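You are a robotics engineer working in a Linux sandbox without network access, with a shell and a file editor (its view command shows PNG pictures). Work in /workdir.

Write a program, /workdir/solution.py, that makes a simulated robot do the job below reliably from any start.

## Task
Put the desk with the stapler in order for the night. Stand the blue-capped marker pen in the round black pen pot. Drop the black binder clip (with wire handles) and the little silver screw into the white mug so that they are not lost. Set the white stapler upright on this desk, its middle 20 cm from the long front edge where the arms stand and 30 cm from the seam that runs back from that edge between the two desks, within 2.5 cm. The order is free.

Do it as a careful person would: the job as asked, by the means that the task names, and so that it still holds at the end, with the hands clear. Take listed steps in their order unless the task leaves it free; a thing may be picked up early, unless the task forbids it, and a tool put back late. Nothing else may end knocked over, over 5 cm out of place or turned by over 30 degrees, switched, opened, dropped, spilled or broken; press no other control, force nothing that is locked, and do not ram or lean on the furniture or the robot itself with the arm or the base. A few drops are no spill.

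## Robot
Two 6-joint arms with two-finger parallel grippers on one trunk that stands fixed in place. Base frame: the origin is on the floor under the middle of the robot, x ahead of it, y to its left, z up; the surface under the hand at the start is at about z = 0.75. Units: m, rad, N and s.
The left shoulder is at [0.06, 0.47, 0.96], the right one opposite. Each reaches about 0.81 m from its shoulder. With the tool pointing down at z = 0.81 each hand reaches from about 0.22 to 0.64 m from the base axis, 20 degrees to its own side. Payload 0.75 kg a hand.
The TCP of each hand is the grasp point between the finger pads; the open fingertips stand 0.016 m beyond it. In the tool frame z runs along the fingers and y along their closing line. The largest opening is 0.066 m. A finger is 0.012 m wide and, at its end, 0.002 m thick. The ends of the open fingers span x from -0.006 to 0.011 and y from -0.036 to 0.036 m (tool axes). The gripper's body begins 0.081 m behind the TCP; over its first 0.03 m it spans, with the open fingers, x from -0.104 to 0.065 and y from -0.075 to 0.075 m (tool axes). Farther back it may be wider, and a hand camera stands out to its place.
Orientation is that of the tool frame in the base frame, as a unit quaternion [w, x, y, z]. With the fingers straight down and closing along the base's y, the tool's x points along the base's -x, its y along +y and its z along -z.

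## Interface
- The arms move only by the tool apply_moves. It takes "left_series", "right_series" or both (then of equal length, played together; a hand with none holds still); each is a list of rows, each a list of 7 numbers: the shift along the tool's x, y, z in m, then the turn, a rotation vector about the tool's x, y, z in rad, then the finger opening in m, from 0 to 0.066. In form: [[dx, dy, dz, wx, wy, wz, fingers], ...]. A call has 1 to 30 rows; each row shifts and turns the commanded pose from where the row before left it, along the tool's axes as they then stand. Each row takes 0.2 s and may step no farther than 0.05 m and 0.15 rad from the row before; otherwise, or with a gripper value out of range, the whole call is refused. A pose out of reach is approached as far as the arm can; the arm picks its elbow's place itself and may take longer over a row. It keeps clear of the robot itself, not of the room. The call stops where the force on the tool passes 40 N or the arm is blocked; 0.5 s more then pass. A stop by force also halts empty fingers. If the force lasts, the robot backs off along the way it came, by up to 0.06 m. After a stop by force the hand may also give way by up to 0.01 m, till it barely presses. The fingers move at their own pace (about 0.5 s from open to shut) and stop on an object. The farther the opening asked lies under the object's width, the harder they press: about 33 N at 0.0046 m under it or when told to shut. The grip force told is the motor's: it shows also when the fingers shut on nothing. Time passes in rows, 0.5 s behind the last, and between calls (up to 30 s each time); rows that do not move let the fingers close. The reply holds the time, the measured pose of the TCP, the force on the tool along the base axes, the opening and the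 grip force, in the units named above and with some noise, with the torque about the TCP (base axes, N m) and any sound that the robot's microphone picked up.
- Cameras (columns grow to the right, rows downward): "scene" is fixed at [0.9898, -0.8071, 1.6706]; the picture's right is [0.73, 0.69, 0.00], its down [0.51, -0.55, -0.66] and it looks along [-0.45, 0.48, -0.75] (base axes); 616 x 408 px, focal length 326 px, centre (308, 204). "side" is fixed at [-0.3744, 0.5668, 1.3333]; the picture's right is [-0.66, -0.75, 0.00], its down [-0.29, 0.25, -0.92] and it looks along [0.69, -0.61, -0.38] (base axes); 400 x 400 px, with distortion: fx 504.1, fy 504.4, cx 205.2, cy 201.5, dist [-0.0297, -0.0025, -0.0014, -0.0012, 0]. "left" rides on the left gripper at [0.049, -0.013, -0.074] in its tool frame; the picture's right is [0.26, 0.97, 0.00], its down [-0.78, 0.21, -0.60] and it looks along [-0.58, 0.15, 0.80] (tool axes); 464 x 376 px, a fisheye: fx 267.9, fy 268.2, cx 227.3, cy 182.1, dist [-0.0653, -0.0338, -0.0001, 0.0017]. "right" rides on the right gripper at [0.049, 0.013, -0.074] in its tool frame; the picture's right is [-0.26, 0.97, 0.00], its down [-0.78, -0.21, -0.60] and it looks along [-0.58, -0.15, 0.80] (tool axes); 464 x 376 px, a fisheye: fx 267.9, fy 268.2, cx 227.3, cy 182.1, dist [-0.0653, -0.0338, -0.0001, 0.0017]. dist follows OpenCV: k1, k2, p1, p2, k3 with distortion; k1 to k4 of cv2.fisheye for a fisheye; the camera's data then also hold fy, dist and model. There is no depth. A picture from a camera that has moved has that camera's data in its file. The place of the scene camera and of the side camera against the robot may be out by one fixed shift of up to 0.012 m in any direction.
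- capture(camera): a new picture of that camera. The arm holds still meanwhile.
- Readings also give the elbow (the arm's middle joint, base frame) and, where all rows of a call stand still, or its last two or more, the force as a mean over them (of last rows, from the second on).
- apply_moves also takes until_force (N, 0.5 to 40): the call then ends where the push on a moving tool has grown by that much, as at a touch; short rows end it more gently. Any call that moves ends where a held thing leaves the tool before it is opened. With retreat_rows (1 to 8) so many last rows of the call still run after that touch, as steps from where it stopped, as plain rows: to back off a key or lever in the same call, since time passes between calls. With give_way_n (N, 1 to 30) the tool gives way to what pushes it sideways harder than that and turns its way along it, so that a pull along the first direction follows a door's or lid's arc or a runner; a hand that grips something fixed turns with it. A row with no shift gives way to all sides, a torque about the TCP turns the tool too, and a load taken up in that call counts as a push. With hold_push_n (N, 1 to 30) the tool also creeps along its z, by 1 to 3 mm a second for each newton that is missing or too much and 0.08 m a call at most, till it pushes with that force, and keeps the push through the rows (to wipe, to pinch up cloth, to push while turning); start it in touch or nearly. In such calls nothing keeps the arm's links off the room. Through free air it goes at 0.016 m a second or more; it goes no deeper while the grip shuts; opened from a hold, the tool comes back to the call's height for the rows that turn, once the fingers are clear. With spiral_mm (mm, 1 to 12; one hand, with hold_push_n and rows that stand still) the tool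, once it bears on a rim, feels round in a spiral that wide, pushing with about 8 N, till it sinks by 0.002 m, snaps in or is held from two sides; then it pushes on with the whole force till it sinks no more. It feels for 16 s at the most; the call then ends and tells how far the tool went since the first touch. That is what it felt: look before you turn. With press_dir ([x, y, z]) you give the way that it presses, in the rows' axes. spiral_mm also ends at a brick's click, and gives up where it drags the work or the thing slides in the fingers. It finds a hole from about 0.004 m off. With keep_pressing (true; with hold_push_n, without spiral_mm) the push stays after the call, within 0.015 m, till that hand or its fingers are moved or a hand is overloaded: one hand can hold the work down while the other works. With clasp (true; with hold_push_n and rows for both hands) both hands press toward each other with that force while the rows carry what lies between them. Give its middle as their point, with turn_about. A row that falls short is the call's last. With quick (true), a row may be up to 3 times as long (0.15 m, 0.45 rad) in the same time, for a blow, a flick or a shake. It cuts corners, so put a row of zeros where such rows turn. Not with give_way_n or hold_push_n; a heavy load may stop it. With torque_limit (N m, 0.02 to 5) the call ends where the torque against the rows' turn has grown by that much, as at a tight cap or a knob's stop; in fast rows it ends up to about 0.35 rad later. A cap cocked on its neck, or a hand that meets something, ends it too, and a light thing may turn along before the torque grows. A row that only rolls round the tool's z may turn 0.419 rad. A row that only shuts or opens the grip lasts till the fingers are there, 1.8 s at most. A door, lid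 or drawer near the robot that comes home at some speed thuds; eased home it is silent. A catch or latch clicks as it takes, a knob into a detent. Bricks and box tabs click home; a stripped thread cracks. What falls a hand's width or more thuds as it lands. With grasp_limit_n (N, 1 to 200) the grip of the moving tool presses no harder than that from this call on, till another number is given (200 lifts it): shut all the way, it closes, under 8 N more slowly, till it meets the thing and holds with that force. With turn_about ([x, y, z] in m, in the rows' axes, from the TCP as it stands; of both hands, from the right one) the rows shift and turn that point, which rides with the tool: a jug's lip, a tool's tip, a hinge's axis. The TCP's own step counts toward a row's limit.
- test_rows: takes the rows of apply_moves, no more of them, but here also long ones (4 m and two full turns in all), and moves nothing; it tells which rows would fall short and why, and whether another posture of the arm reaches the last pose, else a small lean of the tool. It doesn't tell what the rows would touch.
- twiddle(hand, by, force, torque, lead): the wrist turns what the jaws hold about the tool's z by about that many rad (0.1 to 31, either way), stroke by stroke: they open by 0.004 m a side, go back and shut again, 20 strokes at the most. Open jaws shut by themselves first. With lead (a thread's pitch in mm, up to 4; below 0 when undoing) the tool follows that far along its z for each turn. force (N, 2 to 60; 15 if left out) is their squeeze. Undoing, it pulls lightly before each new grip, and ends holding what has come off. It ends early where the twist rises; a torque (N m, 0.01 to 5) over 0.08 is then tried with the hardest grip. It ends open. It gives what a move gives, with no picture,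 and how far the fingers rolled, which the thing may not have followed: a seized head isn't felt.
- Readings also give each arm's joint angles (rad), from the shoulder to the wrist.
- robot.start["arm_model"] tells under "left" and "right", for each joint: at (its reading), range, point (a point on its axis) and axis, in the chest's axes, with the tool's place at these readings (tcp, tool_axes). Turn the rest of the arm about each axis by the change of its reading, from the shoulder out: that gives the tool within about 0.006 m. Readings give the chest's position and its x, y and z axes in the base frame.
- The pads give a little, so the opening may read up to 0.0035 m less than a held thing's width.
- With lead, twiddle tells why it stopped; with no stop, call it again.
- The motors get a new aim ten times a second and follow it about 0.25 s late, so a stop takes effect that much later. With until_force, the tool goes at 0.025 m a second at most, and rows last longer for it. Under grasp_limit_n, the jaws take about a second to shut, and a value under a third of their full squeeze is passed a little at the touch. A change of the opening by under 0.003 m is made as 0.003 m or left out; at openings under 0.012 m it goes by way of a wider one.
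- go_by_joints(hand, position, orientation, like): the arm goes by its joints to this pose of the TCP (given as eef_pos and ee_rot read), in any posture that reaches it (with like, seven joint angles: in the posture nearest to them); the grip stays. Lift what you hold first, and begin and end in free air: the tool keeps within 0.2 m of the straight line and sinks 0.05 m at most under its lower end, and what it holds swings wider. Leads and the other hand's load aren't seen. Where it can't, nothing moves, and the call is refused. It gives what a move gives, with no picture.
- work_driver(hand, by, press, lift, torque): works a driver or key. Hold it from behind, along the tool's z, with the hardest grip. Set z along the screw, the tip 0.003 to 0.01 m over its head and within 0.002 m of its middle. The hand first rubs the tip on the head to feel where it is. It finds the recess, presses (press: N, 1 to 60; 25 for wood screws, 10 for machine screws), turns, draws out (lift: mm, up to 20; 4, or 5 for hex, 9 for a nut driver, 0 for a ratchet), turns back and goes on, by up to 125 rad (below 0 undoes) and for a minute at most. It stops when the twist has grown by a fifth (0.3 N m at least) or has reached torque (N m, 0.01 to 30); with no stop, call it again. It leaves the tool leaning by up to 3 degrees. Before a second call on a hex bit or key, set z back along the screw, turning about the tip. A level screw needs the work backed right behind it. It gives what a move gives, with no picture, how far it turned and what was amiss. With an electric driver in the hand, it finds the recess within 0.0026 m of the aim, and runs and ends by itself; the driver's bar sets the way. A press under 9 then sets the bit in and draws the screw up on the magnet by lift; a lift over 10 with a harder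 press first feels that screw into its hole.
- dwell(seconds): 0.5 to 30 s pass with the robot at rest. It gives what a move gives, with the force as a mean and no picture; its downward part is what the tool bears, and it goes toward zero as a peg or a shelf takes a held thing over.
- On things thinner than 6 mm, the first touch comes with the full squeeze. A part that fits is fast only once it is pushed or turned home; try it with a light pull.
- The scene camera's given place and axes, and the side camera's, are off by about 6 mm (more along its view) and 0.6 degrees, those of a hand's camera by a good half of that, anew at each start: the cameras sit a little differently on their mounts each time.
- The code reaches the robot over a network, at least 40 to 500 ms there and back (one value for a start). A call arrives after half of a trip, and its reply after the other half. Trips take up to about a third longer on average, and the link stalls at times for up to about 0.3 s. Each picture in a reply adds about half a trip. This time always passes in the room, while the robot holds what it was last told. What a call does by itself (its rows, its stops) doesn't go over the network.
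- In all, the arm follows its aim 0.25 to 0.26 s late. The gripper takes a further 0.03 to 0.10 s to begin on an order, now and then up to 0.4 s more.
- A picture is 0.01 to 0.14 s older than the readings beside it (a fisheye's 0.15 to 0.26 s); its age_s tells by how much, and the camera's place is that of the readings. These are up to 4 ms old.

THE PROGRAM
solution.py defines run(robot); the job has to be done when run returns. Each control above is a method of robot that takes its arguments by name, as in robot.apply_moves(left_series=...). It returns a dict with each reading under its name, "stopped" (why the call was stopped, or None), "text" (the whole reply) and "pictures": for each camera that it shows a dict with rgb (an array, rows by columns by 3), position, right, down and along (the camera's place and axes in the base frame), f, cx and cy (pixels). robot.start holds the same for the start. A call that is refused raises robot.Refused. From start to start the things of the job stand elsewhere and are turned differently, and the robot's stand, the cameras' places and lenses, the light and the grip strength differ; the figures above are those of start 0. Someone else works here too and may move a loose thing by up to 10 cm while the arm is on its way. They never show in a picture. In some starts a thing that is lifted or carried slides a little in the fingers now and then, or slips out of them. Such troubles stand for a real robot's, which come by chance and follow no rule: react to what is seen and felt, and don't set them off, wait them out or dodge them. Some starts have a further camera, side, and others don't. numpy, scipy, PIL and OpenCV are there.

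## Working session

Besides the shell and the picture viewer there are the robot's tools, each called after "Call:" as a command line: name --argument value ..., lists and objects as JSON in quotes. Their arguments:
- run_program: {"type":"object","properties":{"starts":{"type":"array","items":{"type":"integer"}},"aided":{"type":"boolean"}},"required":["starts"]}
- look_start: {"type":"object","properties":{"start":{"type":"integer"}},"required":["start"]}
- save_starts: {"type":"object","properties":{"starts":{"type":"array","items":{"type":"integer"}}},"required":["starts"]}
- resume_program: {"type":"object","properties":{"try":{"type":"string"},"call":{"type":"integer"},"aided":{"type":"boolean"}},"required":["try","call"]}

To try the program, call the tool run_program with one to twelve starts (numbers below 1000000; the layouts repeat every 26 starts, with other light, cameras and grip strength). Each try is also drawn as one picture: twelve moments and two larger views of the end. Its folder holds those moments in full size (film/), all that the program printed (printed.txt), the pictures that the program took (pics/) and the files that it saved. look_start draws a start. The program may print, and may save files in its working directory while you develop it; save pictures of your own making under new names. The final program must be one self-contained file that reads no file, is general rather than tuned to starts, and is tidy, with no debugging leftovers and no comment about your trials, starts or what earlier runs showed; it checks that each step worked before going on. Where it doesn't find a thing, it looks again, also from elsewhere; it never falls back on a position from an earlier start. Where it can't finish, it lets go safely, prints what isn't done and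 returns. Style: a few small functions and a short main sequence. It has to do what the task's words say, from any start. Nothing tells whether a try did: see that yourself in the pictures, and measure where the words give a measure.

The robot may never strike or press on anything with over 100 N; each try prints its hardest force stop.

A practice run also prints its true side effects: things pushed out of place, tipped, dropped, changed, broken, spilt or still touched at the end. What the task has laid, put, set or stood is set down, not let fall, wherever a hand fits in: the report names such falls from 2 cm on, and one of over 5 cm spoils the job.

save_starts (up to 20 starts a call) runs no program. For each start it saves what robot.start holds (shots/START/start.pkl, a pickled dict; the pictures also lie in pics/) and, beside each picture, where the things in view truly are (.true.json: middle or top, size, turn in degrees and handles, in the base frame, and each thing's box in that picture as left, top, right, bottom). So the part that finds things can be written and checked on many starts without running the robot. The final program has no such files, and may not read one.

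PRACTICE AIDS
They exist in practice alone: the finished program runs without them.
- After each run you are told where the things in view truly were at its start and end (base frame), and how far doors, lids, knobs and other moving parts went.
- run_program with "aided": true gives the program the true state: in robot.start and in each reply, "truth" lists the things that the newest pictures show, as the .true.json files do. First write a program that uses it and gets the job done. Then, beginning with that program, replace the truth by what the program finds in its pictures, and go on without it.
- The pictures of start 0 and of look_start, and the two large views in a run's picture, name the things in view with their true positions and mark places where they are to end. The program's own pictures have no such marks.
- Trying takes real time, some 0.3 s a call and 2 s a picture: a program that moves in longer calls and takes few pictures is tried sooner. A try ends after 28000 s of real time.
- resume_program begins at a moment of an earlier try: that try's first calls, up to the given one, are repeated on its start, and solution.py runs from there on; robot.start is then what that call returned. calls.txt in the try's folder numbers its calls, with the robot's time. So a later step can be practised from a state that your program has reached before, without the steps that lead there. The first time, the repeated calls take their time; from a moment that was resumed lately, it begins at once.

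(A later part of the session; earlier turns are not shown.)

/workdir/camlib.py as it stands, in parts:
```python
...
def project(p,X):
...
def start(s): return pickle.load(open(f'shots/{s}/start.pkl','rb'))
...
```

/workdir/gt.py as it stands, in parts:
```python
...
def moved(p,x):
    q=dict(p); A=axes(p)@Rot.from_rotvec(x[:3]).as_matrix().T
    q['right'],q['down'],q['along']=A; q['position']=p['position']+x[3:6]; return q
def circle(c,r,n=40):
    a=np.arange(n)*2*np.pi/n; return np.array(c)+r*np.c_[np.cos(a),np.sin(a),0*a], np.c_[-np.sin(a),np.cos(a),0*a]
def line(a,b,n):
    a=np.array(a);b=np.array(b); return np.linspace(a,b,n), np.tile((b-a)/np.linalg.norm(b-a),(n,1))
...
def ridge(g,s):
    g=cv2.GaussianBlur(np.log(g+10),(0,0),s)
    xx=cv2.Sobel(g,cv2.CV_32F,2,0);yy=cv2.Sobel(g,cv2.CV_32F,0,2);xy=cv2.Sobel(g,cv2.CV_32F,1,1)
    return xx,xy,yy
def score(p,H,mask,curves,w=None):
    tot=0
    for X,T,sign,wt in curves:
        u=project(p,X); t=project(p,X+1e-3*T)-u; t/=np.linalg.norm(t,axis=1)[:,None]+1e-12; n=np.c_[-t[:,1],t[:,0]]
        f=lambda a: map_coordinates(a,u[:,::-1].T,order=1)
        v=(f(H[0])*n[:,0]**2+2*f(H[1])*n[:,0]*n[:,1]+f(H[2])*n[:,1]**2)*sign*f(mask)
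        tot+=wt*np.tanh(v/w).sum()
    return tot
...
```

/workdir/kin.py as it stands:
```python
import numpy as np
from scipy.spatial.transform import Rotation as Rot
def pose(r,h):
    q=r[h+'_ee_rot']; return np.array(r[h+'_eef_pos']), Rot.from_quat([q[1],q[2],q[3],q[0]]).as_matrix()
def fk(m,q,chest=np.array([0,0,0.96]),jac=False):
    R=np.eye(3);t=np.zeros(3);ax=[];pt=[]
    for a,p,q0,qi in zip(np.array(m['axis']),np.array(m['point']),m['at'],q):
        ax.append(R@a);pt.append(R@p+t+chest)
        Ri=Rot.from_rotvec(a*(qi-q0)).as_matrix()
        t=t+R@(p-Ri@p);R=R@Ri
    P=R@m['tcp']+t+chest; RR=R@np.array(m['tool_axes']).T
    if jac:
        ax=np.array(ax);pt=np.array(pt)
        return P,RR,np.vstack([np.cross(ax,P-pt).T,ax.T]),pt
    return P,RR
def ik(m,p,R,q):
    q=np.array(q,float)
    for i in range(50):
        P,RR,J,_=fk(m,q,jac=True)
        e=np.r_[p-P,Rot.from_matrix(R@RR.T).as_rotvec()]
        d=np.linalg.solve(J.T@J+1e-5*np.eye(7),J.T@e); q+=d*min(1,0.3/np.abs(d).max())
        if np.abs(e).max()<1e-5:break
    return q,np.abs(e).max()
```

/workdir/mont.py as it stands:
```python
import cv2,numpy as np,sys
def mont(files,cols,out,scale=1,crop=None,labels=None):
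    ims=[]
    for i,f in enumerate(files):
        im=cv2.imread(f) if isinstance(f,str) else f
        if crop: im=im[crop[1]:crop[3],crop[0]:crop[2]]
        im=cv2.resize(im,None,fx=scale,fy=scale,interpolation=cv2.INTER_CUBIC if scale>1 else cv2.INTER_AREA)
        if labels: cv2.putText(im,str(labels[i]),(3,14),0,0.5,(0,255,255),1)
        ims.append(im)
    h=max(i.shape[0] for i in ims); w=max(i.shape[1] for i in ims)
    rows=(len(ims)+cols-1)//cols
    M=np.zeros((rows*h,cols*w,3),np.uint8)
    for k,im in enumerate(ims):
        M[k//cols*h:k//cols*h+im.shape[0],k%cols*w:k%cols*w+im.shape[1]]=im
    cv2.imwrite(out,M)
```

Call:
run_program --starts '[2,3,4,6]' --aided true

```text
start 2: the program ran to its end; ended at 110 s after 91 calls; force stops 0; side effects: none; picture: runs/005_start2/film.png
truly, at the start (base frame, m): marker pen middle [0.288, -0.008, 0.759], turned 173.0 degrees; pen pot middle [0.471, -0.045, 0.799], turned -115.0 degrees; furniture screw middle [0.34, 0.217, 0.756], turned 18.0 degrees; mug middle [0.475, 0.374, 0.797], turned 43.0 degrees; binder clip middle [0.604, 0.079, 0.758], turned -160.0 degrees; stapler middle [0.667, 0.193, 0.763], turned -81.0 degrees; front right desk top [0.49, -0.15, 0.75], turned -90.0 degrees
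truly, at the end (base frame, m): marker pen middle [0.288, -0.008, 0.759], turned 173.0 degrees; pen pot middle [0.471, -0.045, 0.799], turned -115.0 degrees; furniture screw middle [0.34, 0.217, 0.756], turned 18.0 degrees; mug middle [0.475, 0.374, 0.797], turned 43.0 degrees; binder clip middle [0.604, 0.079, 0.758], turned -160.0 degrees; stapler middle [0.667, 0.193, 0.763], turned -81.0 degrees; front right desk top [0.49, -0.15, 0.75], turned -90.0 degrees
truly, parts that move: stapler arm turns from 0 (shut) to 7 (open) degrees: 0 at the start, 0 to 0 on the way, 0 at the end; staple magazine turns from 0 (shut) to 6 (open) degrees: -0 at the start, -0 to -0 on the way, -0 at the end; ball head thumb screw turns from 0 (shut) to 180 (open) degrees: 0 at the start, 0 to 0 on the way, 0 at the end; ball head camera plate turns from 0 (shut) to 120 (open) degrees: -0 at the start, -0 to -0 on the way, -0 at the end; phone stand cradle turns from 0 (shut) to 50 (open) degrees: 0 at the start, 0 to 0 on the way, 0 at the end; clamp jaw slides from 0 (shut) to 32 (open) mm: -0 at the start, -0 to -0 on the way, -0 at the end
.002  0.005  0.016 -0.003 -0.006  0.003]
left 3.2 49.2 None [-0.167  0.365  0.943  0.241  1.682 -2.469] [ 0.003  0.042  0.015 -0.004 -0.005  0.006]
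left 2.6 50.8 None [-0.166  0.642  0.913  0.479  1.539 -1.448] [-0.     0.009  0.007 -0.01   0.011 -0.006]
left 4.4 54.0 None [ 0.644  0.392  1.328 -0.36   1.382  1.71 ] [-0.003  0.044 -0.     0.006  0.002 -0.005]
left 2.9 55.9 None [ 0.736 -0.032  1.599 -0.261  1.531  3.003] [-0.003  0.035 -0.006  0.001 -0.004 -0.01 ]
left 4.8 59.4 None [-0.137 -0.127  1.451  0.025  1.951 -0.593] [ 0.004  0.029  0.013 -0.006 -0.003  0.003]
left 4.1 62.2 None [0.275 0.47  0.721 0.264 1.54  2.132] [-0.001 -0.001  0.026 -0.006 -0.006 -0.008]
left 5.3 66.3 None [ 0.062  0.076  1.504 -0.076  1.158 -2.224] [ 0.003  0.041 -0.008  0.004  0.008  0.004]
left 2.6 67.9 None [ 0.269  0.412  0.897 -0.406  1.669 -1.45 ] [-0.004  0.     0.021  0.008 -0.011 -0.006]
left 2.6 69.5 None [-0.029  0.217  1.249  0.259  1.571 -0.408] [ 0.005  0.041 -0.003 -0.009  0.005 -0.004]
right 4.0 73.8 None [ 0.435  0.458  1.107 -0.052  1.105 -2.398] [-0.002  0.005  0.019  0.001  0.005  0.007]
right 2.5 75.3 None [ 1.033  0.097  1.633 -0.055  1.155 -2.849] [-0.002  0.039 -0.006 -0.001 -0.003  0.008]
right 3.7 78.0 None [ 0.37  -0.178  1.556  0.121  1.897 -0.471] [ 0.002  0.03   0.013 -0.004 -0.003 -0.004]
right 3.1 80.0 None [ 0.771  0.452  1.268 -0.233  1.002  1.062] [-0.001  0.005  0.017  0.003  0.005 -0.003]
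right 3.6 82.5 None [ 0.207 -0.499  2.053  0.182  1.393 -1.205] [ 0.004  0.021 -0.006 -0.007 -0.002  0.006]
right 4.5 85.6 None [0.495 0.339 1.032 0.296 1.442 1.73 ] [-0.001  0.005  0.015 -0.005 -0.002 -0.006]
right 3.1 87.7 None [ 0.983  0.165  1.335 -0.129  1.515  0.142] [-0.004  0.039 -0.005  0.005 -0.     0.003]
right 2.5 89.3 None [ 1.073  0.376  1.392 -0.481  1.445  1.163] [-0.003  0.004 -0.003  0.01   0.    -0.006]
right 4.6 92.6 None [ 0.846  0.42   1.08  -0.163  1.476 -2.204] [-0.     0.008  0.013  0.001 -0.001  0.001]
right 2.1 93.9 None [ 0.761  0.571  0.744 -0.304  1.439 -2.044] [ 0.002  0.007  0.015  0.004  0.003 -0.003]
right 3.3 96.3 None [ 0.654  0.446  1.134 -0.083  1.302 -0.046] [ 0.002  0.048 -0.005 -0.001  0.005 -0.008]
right 4.5 99.3 None [ 1.144  0.4    1.148 -0.142  1.55   2.89 ] [-0.003  0.045 -0.003  0.004 -0.    -0.007]
right 6.5 104.3 None [ 0.775  0.6    0.644 -0.151  2.019 -2.703] [ 0.005  0.009  0.01  -0.001 -0.001  0.006]
right 5.2 108.0 None [0.805 0.012 1.56  0.271 1.434 1.128] [ 0.     0.037 -0.008 -0.007  0.008 -0.002]

start 3: the program ran to its end; ended at 142 s after 91 calls; force stops 0; side effects: none; picture: runs/005_start3/film.png
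truly, at the start (base frame, m): marker pen middle [0.362, 0.058, 0.759], turned 169.0 degrees; pen pot middle [0.447, -0.107, 0.799], turned 172.0 degrees; furniture screw middle [0.32, 0.268, 0.756], turned 13.0 degrees; mug middle [0.403, 0.406, 0.797], turned -76.0 degrees; binder clip middle [0.489, 0.039, 0.758], turned -130.0 degrees; stapler middle [0.621, 0.207, 0.763], turned -81.0 degrees; front right desk top [0.44, -0.1, 0.75], turned -90.0 degrees; stapler arm middle [0.621, 0.206, 0.792], turned to 0.0 degrees (shut 0.0, open 7.0); staple magazine middle [0.62, 0.209, 0.771], turned to -0.0 degrees (shut 0.0, open 6.0)
truly, at the end (base frame, m): marker pen middle [0.362, 0.058, 0.759], turned 169.0 degrees; pen pot middle [0.447, -0.107, 0.799], turned 172.0 degrees; furniture screw middle [0.32, 0.268, 0.756], turned 13.0 degrees; mug middle [0.403, 0.406, 0.797], turned -76.0 degrees; binder clip middle [0.489, 0.039, 0.758], turned -130.0 degrees; stapler middle [0.621, 0.207, 0.763], turned -81.0 degrees; front right desk top [0.44, -0.1, 0.75], turned -90.0 degrees
truly, parts that move: stapler arm turns from 0 (shut) to 7 (open) degrees: 0 at the start, 0 to 0 on the way, 0 at the end; staple magazine turns from 0 (shut) to 6 (open) degrees: -0 at the start, -0 to -0 on the way, -0 at the end; ball head camera plate turns from 0 (shut) to 120 (open) degrees: -0 at the start, -0 to -0 on the way, -0 at the end; phone stand cradle turns from 0 (shut) to 50 (open) degrees: 0 at the start, 0 to 0 on the way, 0 at the end; ball head thumb screw turns from 0 (shut) to 180 (open) degrees: 0 at the start, 0 to 0 on the way, 0 at the end; clamp jaw slides from 0 (shut) to 32 (open) mm: -0 at the start, -0 to -0 on the way, -0 at the end
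0.036 -0.005 -0.003  0.005 -0.006]
left 6.9 72.0 None [ 0.936  0.045  1.337 -0.176  1.612 -2.701] [-0.004  0.006  0.01   0.003 -0.001  0.004]
left 3.7 74.7 None [-0.311 -0.195  1.79   0.329  1.667 -1.398] [ 0.006  0.029 -0.006 -0.006 -0.002 -0.005]
left 3.2 76.8 None [ 0.343  0.316  1.247  0.333  1.662 -1.668] [-0.003  0.003  0.015 -0.005  0.001  0.006]
left 3.2 79.1 None [ 0.902 -0.033  1.539 -0.317  1.224 -2.988] [-0.003  0.036 -0.005  0.008  0.005  0.005]
left 4.6 82.3 None [ 0.91   0.268  1.491 -0.432  1.635 -0.454] [-0.001  0.006  0.01   0.003 -0.001 -0.01 ]
left 4.6 85.8 None [ 0.673 -0.236  2.196  0.281  0.743  2.49 ] [ 0.004  0.028 -0.007 -0.01   0.009  0.004]
left 4.0 88.5 None [0.606 0.537 1.016 0.292 1.722 1.108] [ 0.001  0.004  0.015 -0.001 -0.006  0.002]
left 5.4 92.5 None [ 0.013 -0.219  1.876 -0.021  1.228 -2.529] [ 0.003  0.027 -0.002  0.004  0.001  0.007]
left 5.8 96.9 None [0.431 0.416 0.929 0.045 1.988 1.603] [-0.002  0.006  0.013 -0.001 -0.005 -0.008]
right 4.1 101.9 None [ 1.184  0.318  1.227 -0.233  1.443  2.209] [-0.004  0.005  0.014  0.006  0.004 -0.001]
right 4.5 105.0 None [ 0.441  0.227  1.202  0.141  1.645 -0.247] [ 0.002  0.04   0.014 -0.007 -0.004  0.003]
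right 3.1 107.2 None [0.411 0.049 1.585 0.485 1.649 0.827] [ 0.001  0.04  -0.009 -0.007  0.    -0.01 ]
right 3.5 109.5 None [ 0.736  0.684  0.681 -0.207  1.649 -0.086] [-0.003  0.005  0.015  0.006  0.006  0.002]
right 3.0 111.5 None [0.777 0.293 1.382 0.226 1.239 0.231] [-0.     0.044 -0.005 -0.01   0.007 -0.002]
right 3.5 114.1 None [ 1.11   0.26   1.498 -0.048  1.215  2.074] [-0.003  0.04  -0.002  0.003  0.    -0.008]
right 5.0 117.7 None [ 0.824  0.439  0.763 -0.042  1.948 -1.048] [ 0.003  0.003  0.015 -0.002 -0.004  0.004]
right 4.6 121.2 None [ 1.094  0.329  1.448 -0.452  1.208  1.933] [-0.001  0.043 -0.003  0.003  0.003 -0.004]
right 2.8 123.0 None [ 1.203  0.486  1.091 -0.078  1.512  2.022] [-0.002  0.004  0.016 -0.006 -0.006 -0.003]
right 5.4 127.0 None [ 0.013  0.523  1.166  0.482  1.36  -1.529] [ 0.001  0.006 -0.005 -0.006  0.003  0.004]
right 3.3 129.4 None [-0.166 -0.391  2.111  0.462  1.402 -1.071] [ 0.005  0.028 -0.008 -0.005 -0.002 -0.001]
right 4.2 132.2 None [ 1.118  0.29   1.427 -0.087  1.271  1.048] [-0.004  0.005  0.013  0.007  0.007 -0.01 ]
right 5.6 136.3 None [ 1.317  0.603  0.859 -0.418  1.416 -2.615] [-0.001  0.006  0.017  0.003 -0.002  0.007]
right 4.1 139.2 None [ 0.927  0.392  1.117 -0.099  1.715 -0.518] [ 0.002  0.043 -0.002 -0.002 -0.006 -0.007]

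start 4: the program ran to its end; ended at 131 s after 91 calls; force stops 0; side effects: none; picture: runs/005_start4/film.png
truly, at the start (base frame, m): marker pen middle [0.271, 0.101, 0.759], turned -8.0 degrees; pen pot middle [0.595, -0.024, 0.799], turned -159.0 degrees; furniture screw middle [0.251, 0.397, 0.756], turned -142.0 degrees; mug middle [0.498, 0.441, 0.797], turned -31.0 degrees; binder clip middle [0.458, 0.016, 0.758], turned 149.0 degrees; stapler middle [0.623, 0.17, 0.763], turned -81.0 degrees; front right desk top [0.44, -0.1, 0.75], turned -90.0 degrees; stapler arm middle [0.623, 0.169, 0.792], turned to 0.0 degrees (shut 0.0, open 7.0)
truly, at the end (base frame, m): marker pen middle [0.271, 0.101, 0.759], turned -8.0 degrees; pen pot middle [0.595, -0.024, 0.799], turned -159.0 degrees; furniture screw middle [0.251, 0.397, 0.756], turned -142.0 degrees; mug middle [0.498, 0.441, 0.797], turned -31.0 degrees; binder clip middle [0.458, 0.016, 0.758], turned 149.0 degrees; stapler middle [0.623, 0.17, 0.763], turned -81.0 degrees; front right desk top [0.44, -0.1, 0.75], turned -90.0 degrees
truly, parts that move: stapler arm turns from 0 (shut) to 7 (open) degrees: 0 at the start, 0 to 0 on the way, 0 at the end; ball head thumb screw turns from 0 (shut) to 180 (open) degrees: 0 at the start, 0 to 0 on the way, 0 at the end; phone stand cradle turns from 0 (shut) to 50 (open) degrees: 0 at the start, 0 to 0 on the way, 0 at the end; ball head camera plate turns from 0 (shut) to 120 (open) degrees: -0 at the start, -0 to -0 on the way, -0 at the end; staple magazine turns from 0 (shut) to 6 (open) degrees: -0 at the start, -0 to -0 on the way, -0 at the end; clamp jaw slides from 0 (shut) to 32 (open) mm: -0 at the start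, -0 to -0 on the way, -0 at the end
 [-0.002  0.006  0.013  0.001  0.002  0.003]
left 4.7 68.3 None [0.243 0.215 1.226 0.055 1.566 0.984] [ 0.003  0.04  -0.003  0.001  0.005 -0.01 ]
left 3.0 70.2 None [ 0.858  0.085  1.555 -0.037  1.427 -0.048] [-0.005  0.039 -0.005  0.006  0.008  0.006]
left 3.1 72.3 None [-0.01  -0.198  1.841  0.072  1.448 -0.84 ] [ 0.005  0.034 -0.008 -0.004  0.002  0.   ]
left 3.6 74.9 None [ 0.602  0.686  0.556 -0.328  2.133 -0.217] [-0.003  0.005  0.015  0.007 -0.007 -0.01 ]
left 3.7 77.5 None [ 0.444  0.015  1.802  0.196  1.045 -0.329] [ 0.001  0.039 -0.006 -0.002  0.009 -0.004]
left 3.6 80.0 None [ 0.178 -0.044  1.655  0.191  1.296  1.535] [ 0.005  0.034  0.014 -0.003 -0.004 -0.003]
left 2.9 81.8 None [ 0.56  -0.41   2.152  0.043  1.072  2.463] [-0.007  0.026 -0.005  0.004  0.008 -0.011]
left 4.1 84.6 None [ 0.052 -0.381  2.258  0.272  1.204  0.191] [ 0.004  0.002 -0.003 -0.003 -0.003  0.006]
left 2.8 86.5 None [ 0.733 -0.231  1.796  0.02   1.488 -0.741] [-0.009  0.002  0.012  0.006 -0.001  0.003]
right 4.0 90.9 None [-0.036  0.728  0.605  0.408  1.96  -2.06 ] [ 0.003  0.01   0.008 -0.007  0.002  0.011]
right 2.6 92.5 None [ 0.174  0.442  1.011  0.397  1.852 -2.216] [-0.003  0.047 -0.007 -0.003  0.003  0.003]
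right 5.5 96.5 None [0.476 0.145 1.43  0.408 1.488 1.716] [-0.001  0.04  -0.004 -0.001  0.004 -0.004]
right 3.5 99.0 None [ 0.695  0.532  1.011  0.055  1.356 -0.039] [-0.004  0.002  0.022  0.004 -0.002  0.004]
right 2.7 100.8 None [ 0.816  0.495  1.161 -0.358  1.401  0.831] [-0.006  0.05  -0.006  0.012  0.    -0.011]
right 4.0 103.5 None [ 0.779  0.317  1.345 -0.162  1.646 -1.378] [ 0.005  0.043 -0.001 -0.006 -0.007  0.008]
right 4.0 106.5 None [1.121 0.634 0.842 0.057 1.5   1.039] [-0.002  0.008  0.013  0.001  0.004 -0.009]
right 4.2 109.3 None [ 0.355 -0.163  1.956  0.209  1.239 -1.249] [ 0.003  0.032 -0.005 -0.005  0.005  0.005]
right 4.8 112.8 None [ 0.479 -0.391  1.783  0.267  1.423  2.048] [ 0.001  0.024  0.013 -0.005 -0.002 -0.001]
right 2.7 114.7 None [0.575 0.231 1.191 0.119 1.499 1.673] [-0.003  0.005  0.015  0.005  0.     0.008]
right 5.4 118.6 None [ 0.118  0.335  1.174  0.423  1.554 -2.105] [ 0.002  0.005  0.015 -0.004 -0.004  0.002]
right 3.1 120.7 None [ 0.952 -0.337  1.833 -0.192  1.28  -2.338] [-0.006  0.028 -0.002  0.009  0.001  0.001]
right 5.9 125.3 None [0.976 0.053 1.74  0.086 1.002 2.395] [ 0.     0.003  0.012 -0.004  0.003 -0.002]
right 4.3 128.4 None [ 0.191  0.284  0.997  0.245  1.949 -0.286] [ 0.001  0.002  0.017 -0.004 -0.008  0.005]

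start 6: the program ran to its end; ended at 158 s after 91 calls; force stops 0; side effects: none; picture: runs/005_start6/film.png
truly, at the start (base frame, m): marker pen middle [0.276, -0.1, 0.759], turned -10.0 degrees; pen pot middle [0.446, -0.231, 0.799], turned -78.0 degrees; furniture screw middle [0.196, 0.377, 0.756], turned -132.0 degrees; mug middle [0.442, 0.328, 0.797], turned 119.0 degrees; binder clip middle [0.395, 0.094, 0.758], turned 155.0 degrees; stapler middle [0.572, 0.135, 0.763], turned -81.0 degrees; front right desk top [0.39, -0.15, 0.75], turned -90.0 degrees; stapler arm middle [0.572, 0.134, 0.792], turned to 0.0 degrees (shut 0.0, open 7.0); phone stand cradle middle [0.658, 0.062, 0.787], turned to 0.0 degrees (shut 0.0, open 50.0); phone stand middle [0.654, 0.059, 0.76], turned -81.0 degrees; camera ball head middle [0.644, 0.161, 0.767], turned -90.0 degrees
truly, at the end (base frame, m): marker pen middle [0.276, -0.1, 0.759], turned -10.0 degrees; pen pot middle [0.446, -0.231, 0.799], turned -78.0 degrees; furniture screw middle [0.196, 0.377, 0.756], turned -132.0 degrees; mug middle [0.442, 0.328, 0.797], turned 119.0 degrees; binder clip middle [0.395, 0.094, 0.758], turned 155.0 degrees; stapler middle [0.572, 0.135, 0.763], turned -81.0 degrees; front right desk top [0.39, -0.15, 0.75], turned -90.0 degrees
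truly, parts that move: stapler arm turns from 0 (shut) to 7 (open) degrees: 0 at the start, 0 to 0 on the way, 0 at the end; phone stand cradle turns from 0 (shut) to 50 (open) degrees: 0 at the start, 0 to 0 on the way, 0 at the end; ball head thumb screw turns from 0 (shut) to 180 (open) degrees: 0 at the start, 0 to 0 on the way, 0 at the end; ball head camera plate turns from 0 (shut) to 120 (open) degrees: -0 at the start, -0 to -0 on the way, -0 at the end; staple magazine turns from 0 (shut) to 6 (open) degrees: -0 at the start, -0 to -0 on the way, -0 at the end; clamp jaw slides from 0 (shut) to 32 (open) mm: -0 at the start, -0 to -0 on the way, -0 at the end
2 -0.001  0.014 -0.003  0.002 -0.004]
left 5.0 78.4 None [ 0.379  0.263  1.515  0.095  1.116 -0.948] [-0.     0.002  0.     0.001  0.005  0.002]
left 3.6 80.9 None [-0.324  0.074  1.64   0.308  1.338 -1.51 ] [ 0.006  0.038 -0.003 -0.011 -0.006  0.007]
left 3.9 83.6 None [ 0.573  0.094  1.59  -0.034  1.215 -2.727] [-0.002  0.011  0.016 -0.001  0.001  0.008]
left 7.0 89.0 None [ 1.255  0.664  0.854 -0.523  1.809  2.287] [-0.002  0.004  0.017  0.006 -0.008 -0.008]
left 6.2 93.8 None [ 0.018  0.277  1.131 -0.133  1.928 -1.925] [ 0.003  0.041 -0.002 -0.    -0.006  0.003]
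left 5.6 97.8 None [0.721 0.33  0.869 0.132 1.836 1.112] [-0.004  0.005  0.014 -0.003  0.004 -0.004]
left 5.4 101.7 None [-0.204 -0.313  2.003  0.36   1.486 -1.842] [ 0.003  0.027 -0.005 -0.006  0.003  0.004]
left 4.9 105.3 None [ 0.52   0.346  0.97  -0.044  2.003  0.771] [-0.003  0.001  0.018  0.004 -0.005 -0.007]
left 4.0 108.1 None [ 0.172  0.062  1.575 -0.036  1.359 -0.627] [ 0.003  0.041 -0.006 -0.001  0.008  0.002]
right 4.4 113.3 None [ 0.537  0.419  1.101  0.328  1.569 -2.302] [-0.003  0.002  0.016 -0.005 -0.002  0.002]
right 4.0 115.9 None [ 0.945  0.563  0.934 -0.536  1.582 -1.319] [-0.004  0.004  0.014  0.011 -0.002 -0.004]
right 3.6 118.5 None [ 0.687  0.345  0.944 -0.108  1.597 -2.426] [ 0.002  0.048  0.005 -0.002  0.002  0.007]
right 7.5 124.0 None [0.711 0.341 1.411 0.008 0.896 2.747] [-0.001  0.045 -0.001 -0.006  0.005 -0.003]
right 5.2 127.8 None [ 0.997  0.092  1.827  0.105  0.769 -0.081] [-0.     0.039 -0.003 -0.004  0.004  0.008]
right 4.9 131.3 None [0.728 0.243 1.44  0.094 1.094 2.31 ] [ 0.002  0.007  0.009  0.     0.002 -0.01 ]
right 5.3 135.5 None [ 0.273  0.385  1.017  0.286  1.752 -1.092] [ 0.003  0.008  0.009 -0.007  0.002  0.005]
right 3.1 137.5 None [ 0.496  0.431  0.97  -0.032  1.734 -1.126] [-0.006  0.004  0.018  0.009  0.001  0.   ]
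right 3.2 139.8 None [ 0.726  0.168  1.553  0.247  1.149 -0.891] [-0.003  0.041 -0.005 -0.008  0.008 -0.003]
right 5.1 143.5 None [ 0.341 -0.077  1.434  0.401  1.66   1.736] [ 0.003  0.033  0.011 -0.007 -0.005 -0.013]
right 2.6 145.4 None [0.322 0.125 1.484 0.482 1.482 1.752] [ 0.001  0.001 -0.    -0.004  0.005 -0.01 ]
right 3.8 148.0 None [ 1.068  0.622  0.841 -0.21   1.412  1.063] [-0.002  0.001  0.021  0.004 -0.002  0.007]
right 5.2 151.8 None [ 0.711  0.009  1.888 -0.213  1.07  -1.832] [ 0.003  0.035 -0.005  0.     0.005  0.001]
right 4.9 155.4 None [0.494 0.541 1.06  0.077 1.535 0.703] [ 0.002  0.005  0.017  0.    -0.004 -0.008]
```

```bash
cd /workdir; cat > gt2.py <<'E'
from gt import *
import json
def fingers(L,h):
    m=np.max([l['c']['pictures'][h]['rgb'].mean(2) for l in L if l['h']==h],0); return cv2.erode((m>0.62*np.percentile(m,80)).astype(np.uint8),np.ones((7,7))).astype(np.float32)
def things(st,L):
    T={t['name']:t for t in st['truth']}
    for l in L:
        for t in l['c'].get('truth',[]): T.setdefault(t['name'],t)
    return T
def dirv(t): a=np.radians(t['yaw']); return np.array([np.cos(a),np.sin(a),0])
if __name__=='__main__':
  for run in sys.argv[1:]:
    st,L=pickle.load(open(f'runs/{run}/log.pkl','rb')); T=things(st,L)
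    xb=T['front right desk']['top'][0]+0.31; ys=T['front right desk']['top'][1]+0.6
    mug=T['mug']['centre']-0.019*dirv(T['mug']); mug[2]=0.844; pot=np.array(T['pen pot']['centre']); pot[2]=0.846
    pen=np.array(T['marker pen']['centre']); pd=dirv(T['marker pen'])
    curves=[(*line([0.22,ys,0.75],[1.2,ys,0.75],80),1,1),(*line([xb,ys-0.16,0.75],[xb,ys+0.16,0.75],30),1,1),(*circle(mug,0.037),-1,0.7),(*circle(pot,0.038),1,0.7)]
    M={h:fingers(L,h) for h in ('left','right')}
    out=[];ims=[]
    for l in L:
        p=l['c']['pictures'][l['h']]; mask=M[l['h']]
        g=p['rgb'].mean(2).astype(np.float32); f=p['rgb'].astype(np.float32)
        blue=cv2.GaussianBlur(np.clip(np.log((f[...,2]+10)/(f[...,0]+10))-0.25,0,0.4),(0,0),1.5)*mask
        bp=np.array([pen+pd*a for a in (0.025,0.04,0.055,0.062,-0.064,-0.064)])
        def S(x,HH,w):
            q=moved(p,x); return score(q,HH,mask,curves,w)+8*map_coordinates(blue,project(q,bp)[:,::-1].T,order=1).sum()
        H=ridge(g,2.5)
        G=np.radians(np.arange(-6,6.1,1.5)); c=[(S(np.array([a,b,d,0,0,0]),H,0.02),a,b,d) for a in G for b in G for d in G]
        c.sort(reverse=True); best=None
        H1=ridge(g,1.2)
        for cc in c[:5]:
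            x=np.r_[cc[1:],0,0,0]; sc=np.array([0.01]*3+[0.003]*3)
            for HH,w in ((H,0.03),(H1,0.15)):
                r=minimize(lambda z:-S(z*sc,HH,w)+0.05*(z[3:]**2).sum(),x/sc,method='Nelder-Mead',options=dict(initial_simplex=x/sc+np.vstack([np.zeros(6),np.eye(6)*0.7]),xatol=0.02,fatol=0.01)); x=r.x*sc
            if best is None or r.fun<best[0]: best=(r.fun,x)
        x=best[1]; q=moved(p,x)
        nvis=[(map_coordinates(mask,project(q,c[0])[:,::-1].T,order=0)).sum() for c in curves]
        out.append((best[0],x,nvis))
        tp,tR=pose(l['r'],l['h']); dR=Rot.from_rotvec(x[:3]).as_matrix(); tt=q['position']+dR@(tp-p['position'])
        if best[0]<-60: print(len(out)-1,l['h'][0],round(best[0]),'q6 %5.2f'%l['q'][5],'B',np.degrees(x[:3]).round(1),'T',np.degrees(tR.T@x[:3]).round(1),'tcp',((tt-tp)*1e3).round(0))
    pickle.dump(out,open(f'runs/{run}/gt.pkl','wb'))
E
(python3 gt2.py 005_start2 > v/2.txt; python3 gt2.py 005_start4 > v/4.txt) & (python3 gt2.py 005_start3 > v/3.txt; python3 gt2.py 005_start6 > v/6.txt); wait; paste <(sort -k2,2 -k5,5g v/2.txt) <(sort -k2,2 -k5,5g v/4.txt) | column -t -s$'\t'
```

```text
bash: column: command not found
```

```bash
cd /workdir; cat > fitmodel.py <<'E'
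from gt2 import *
for run in sys.argv[1:]:
    st,L=pickle.load(open(f'runs/{run}/log.pkl','rb')); G=pickle.load(open(f'runs/{run}/gt.pkl','rb'))
    for h in ('left','right'):
        m=st['arm_model'][h]; rows=[]
        for l,(sc,x,nv) in zip(L,G):
            if l['h']!=h or sc>-55: continue
            p=l['c']['pictures'][h]; P,R,J,pt=fk(m,l['r'][h+'_joint angles'],jac=True)
            tt=x[3:]+np.cross(x[:3],P-p['position']); rows.append((J[:,[0,1,3,4,5,6]],R,x[:3],tt,P,l['q']))
        if len(rows)<4: continue
        W=np.array([r[2] for r in rows]); D=np.array([r[3] for r in rows])
        def fit(A,y):
            r=least_squares(lambda z:np.r_[A@z-y,z*0.05],np.zeros(A.shape[1]),loss='soft_l1',f_scale=0.005); return r.x,(A@r.x-y).reshape(-1,3)
        print(run,h,len(rows),'|w| median',np.degrees(np.median(np.linalg.norm(W,axis=1))).round(1),'tcp mean',(np.median(D,0)*1e3).round(0),'spread',(np.median(np.abs(D-np.median(D,0)),0)*1e3).round(1))
        for name,A in dict(base=np.vstack([np.eye(3) for r in rows]),tool=np.vstack([r[1] for r in rows]),both=np.vstack([np.c_[np.eye(3),r[1]] for r in rows]),joints=np.vstack([r[0][3:] for r in rows]),jt=np.vstack([np.c_[r[0][3:],r[1][:,:2]] for r in rows])).items():
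            z,res=fit(A,W.ravel()); print('   ',name,np.degrees(z).round(1),'res',np.degrees(np.median(np.linalg.norm(res,axis=1))).round(2))
E
python3 fitmodel.py 005_start2 005_start3 005_start4 005_start6
```

```text
005_start2 left 27 |w| median 5.5 tcp mean [ 2.  2. -2.] spread [1.9 2.1 2.9]
    base [-0.2  2.9 -4.1] res 1.88
    tool [0.9 0.1 4.5] res 3.16
    both [-0.1  3.   0.5  0.2  0.1  4.8] res 1.44
    joints [-0.1  0.1  0.1  1.6  2.7 -4.5] res 0.8
    jt [-0.3  0.2  0.2  1.6  2.7 -4.6 -0.1 -0. ] res 0.78
005_start2 right 5 |w| median 4.6 tcp mean [-4.  1. -5.] spread [2.1 2.3 4.8]
    base [ 1.5  2.6 -3.2] res 1.45
    tool [-0.2 -1.8  3.8] res 1.83
    both [ 1.3  2.4 -1.1 -0.  -0.1  2.2] res 1.31
    joints [-0.4 -1.1 -1.1  2.5  3.5  2.7] res 0.71
    jt [ 0.7 -1.2 -1.2  2.2  3.5  3.8 -0.5 -0.1] res 0.59
005_start3 left 24 |w| median 0.7 tcp mean [1. 3. 1.] spread [1.8 1.5 2.3]
    base [0.4 0.1 0.1] res 0.64
    tool [-0.1  0.  -0.1] res 0.68
    both [ 0.5  0.1 -1.  -0.  -0.  -1.1] res 0.57
    joints [ 0.7  0.   0.  -0.4  0.3  0.8] res 0.49
    jt [ 0.5 -0.  -0.  -0.5  0.4  0.6 -0.1  0. ] res 0.51
005_start4 left 27 |w| median 5.0 tcp mean [4. 4. 2.] spread [3.  2.5 2. ]
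    base [1.2 0.7 4.4] res 1.53
    tool [ 0.   1.  -4.7] res 1.5
    both [ 1.7  0.1 -1.   0.3  0.1 -5.7] res 0.86
    joints [-0.1  0.   0.  -1.5  0.9  4.5] res 0.47
    jt [-0.   0.1  0.1 -1.5  0.8  4.6  0.2  0. ] res 0.49
005_start6 left 26 |w| median 3.4 tcp mean [ 6. -2. -1.] spread [2.4 4.3 2.9]
    base [1.6 0.3 2.5] res 1.54
    tool [ 0.5  0.4 -2.6] res 1.94
    both [ 1.7  0.5 -2.2  0.5 -0.6 -4.9] res 1.01
    joints [ 0.4  0.4  0.4 -1.6  0.2  3.1] res 1.05
    jt [ 0.5  0.5  0.5 -1.7  0.   3.1  0.2 -0.3] res 0.81
005_start6 right 8 |w| median 3.3 tcp mean [ 5. -5. -5.] spread [2.  4.1 3.1]
    base [1.1 2.3 1.5] res 1.1
    tool [-1.8 -1.7 -1.4] res 2.29
    both [ 1.6  3.2 -3.   0.1  0.1 -4.7] res 0.68
    joints [-1.  -0.1 -0.1  2.9  1.6 -2.6] res 0.41
    jt [-1.2 -0.1 -0.1  2.8  1.4 -2.8 -0.3 -0.1] res 0.36
```

```bash
cd /workdir; cat > t1.py <<'E'
from gt2 import *
from k2 import *
from mont import mont
import os
FINGER=np.array([[x,y,z] for x,z,t in ((0.010,0.016,0.002),(-0.001,0.016,0.002),(0.029,-0.048,0.025),(0.031,-0.07,0.03),(-0.023,-0.058,0.025),(-0.023,-0.08,0.04)) for y in (0,t)])
def fmask(p,P,R,g):
    m=np.zeros(p['rgb'].shape[:2],np.uint8)
    for s in (-1,1):
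        F=(FINGER+[0,g/2,0])*[1,s,1]; F=np.linspace(F[:,None],F[None],7).reshape(-1,3)
        u=project(p,P+F@R.T); cv2.fillConvexPoly(m,cv2.convexHull(u.astype(np.int32)),1)
    return m
if __name__=='__main__':
    # mean apex over starts
    A={'left':[],'right':[]}
    for s in range(13):
        st=start(s)
        for h in A:
            p=st['pictures'][h]; P,R=pose(st,h); g=cv2.GaussianBlur(p['rgb'].mean(2),(0,0),0.7); out=[]
            for sg in (-1,1):
                u=project(p,P+R@[0.009,sg*0.034,0.016]); d=u-project(p,P+R@[0.004,sg*0.038,0.0]); d/=np.linalg.norm(d)
                x0,y0=(u-22).astype(int); w=g[y0:y0+44,x0:x0+44]; th=(np.percentile(w,5)+np.percentile(w,75))/2
                yy,xx=np.nonzero(w<th); k=np.argsort(xx*d[0]+yy*d[1])[-3:]; a=np.array([xx[k].mean()+x0,yy[k].mean()+y0])
                r=R.T@ray(p,a)[0]; o=R.T@(p['position']-P); out.append(o+r*(0.016-o[2])/r[2])
            A[h].append(np.ravel(out))
    for h in A: print(h,(np.median(A[h],0)*1e3).round(1)); print((np.array(A[h])[:,[0,1,3,4]]*1e3).round(1).T)
    st,L=pickle.load(open('runs/004_start1/log.pkl','rb')); ims=[]
    for i in (0,2,5,10,13,15):
        l=L[i];h=l['h'];p=l['c']['pictures'][h];m=fmask(p,*pose(l['r'],h),l['r'][h+'_grip_width']); im=p['rgb'][...,::-1].copy()
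        cv2.drawContours(im,cv2.findContours(m,0,1)[0],-1,(0,0,255)); ims.append(im)
    mont(ims,3,'v/a.png')
E
python3 t1.py
```

```text
left [  9.6 -33.8  16.    9.   30.2  16. ]
[[  9.6  18.    7.7   8.9   9.6   6.9  18.1   8.5   9.4  10.1  10.5   9.1  14.6]
 [-39.6 -32.2 -34.6 -33.8 -33.6 -32.8 -32.6 -35.1 -35.8 -33.3 -37.1 -26.1 -37.8]
 [ 15.5   8.8   7.9  16.    9.    7.2   6.2   8.   13.2   9.3  10.1   6.6   9.7]
 [ 21.9  29.4  31.5  22.9  30.1  34.3  29.6  30.2  21.9  31.5  31.7  30.8  33.3]]
right [ 10.6 -32.2  16.    9.3  34.9  16. ]
[[ 16.4   7.6  10.4   9.3   7.1  11.5  17.6   8.5  12.3   8.2  15.9  10.6  12.7]
 [-24.8 -25.  -33.  -34.3 -33.2 -33.8 -29.  -34.7 -29.9 -32.2 -22.4 -34.5 -26.7]
 [  7.7   7.3  11.3   9.3   7.8  12.    7.8   8.4  11.7   8.8  10.9  10.   12.9]
 [ 32.2  34.9  35.4  37.6  34.   31.9  32.5  38.6  35.8  36.9  34.5  32.9  36.3]]
```

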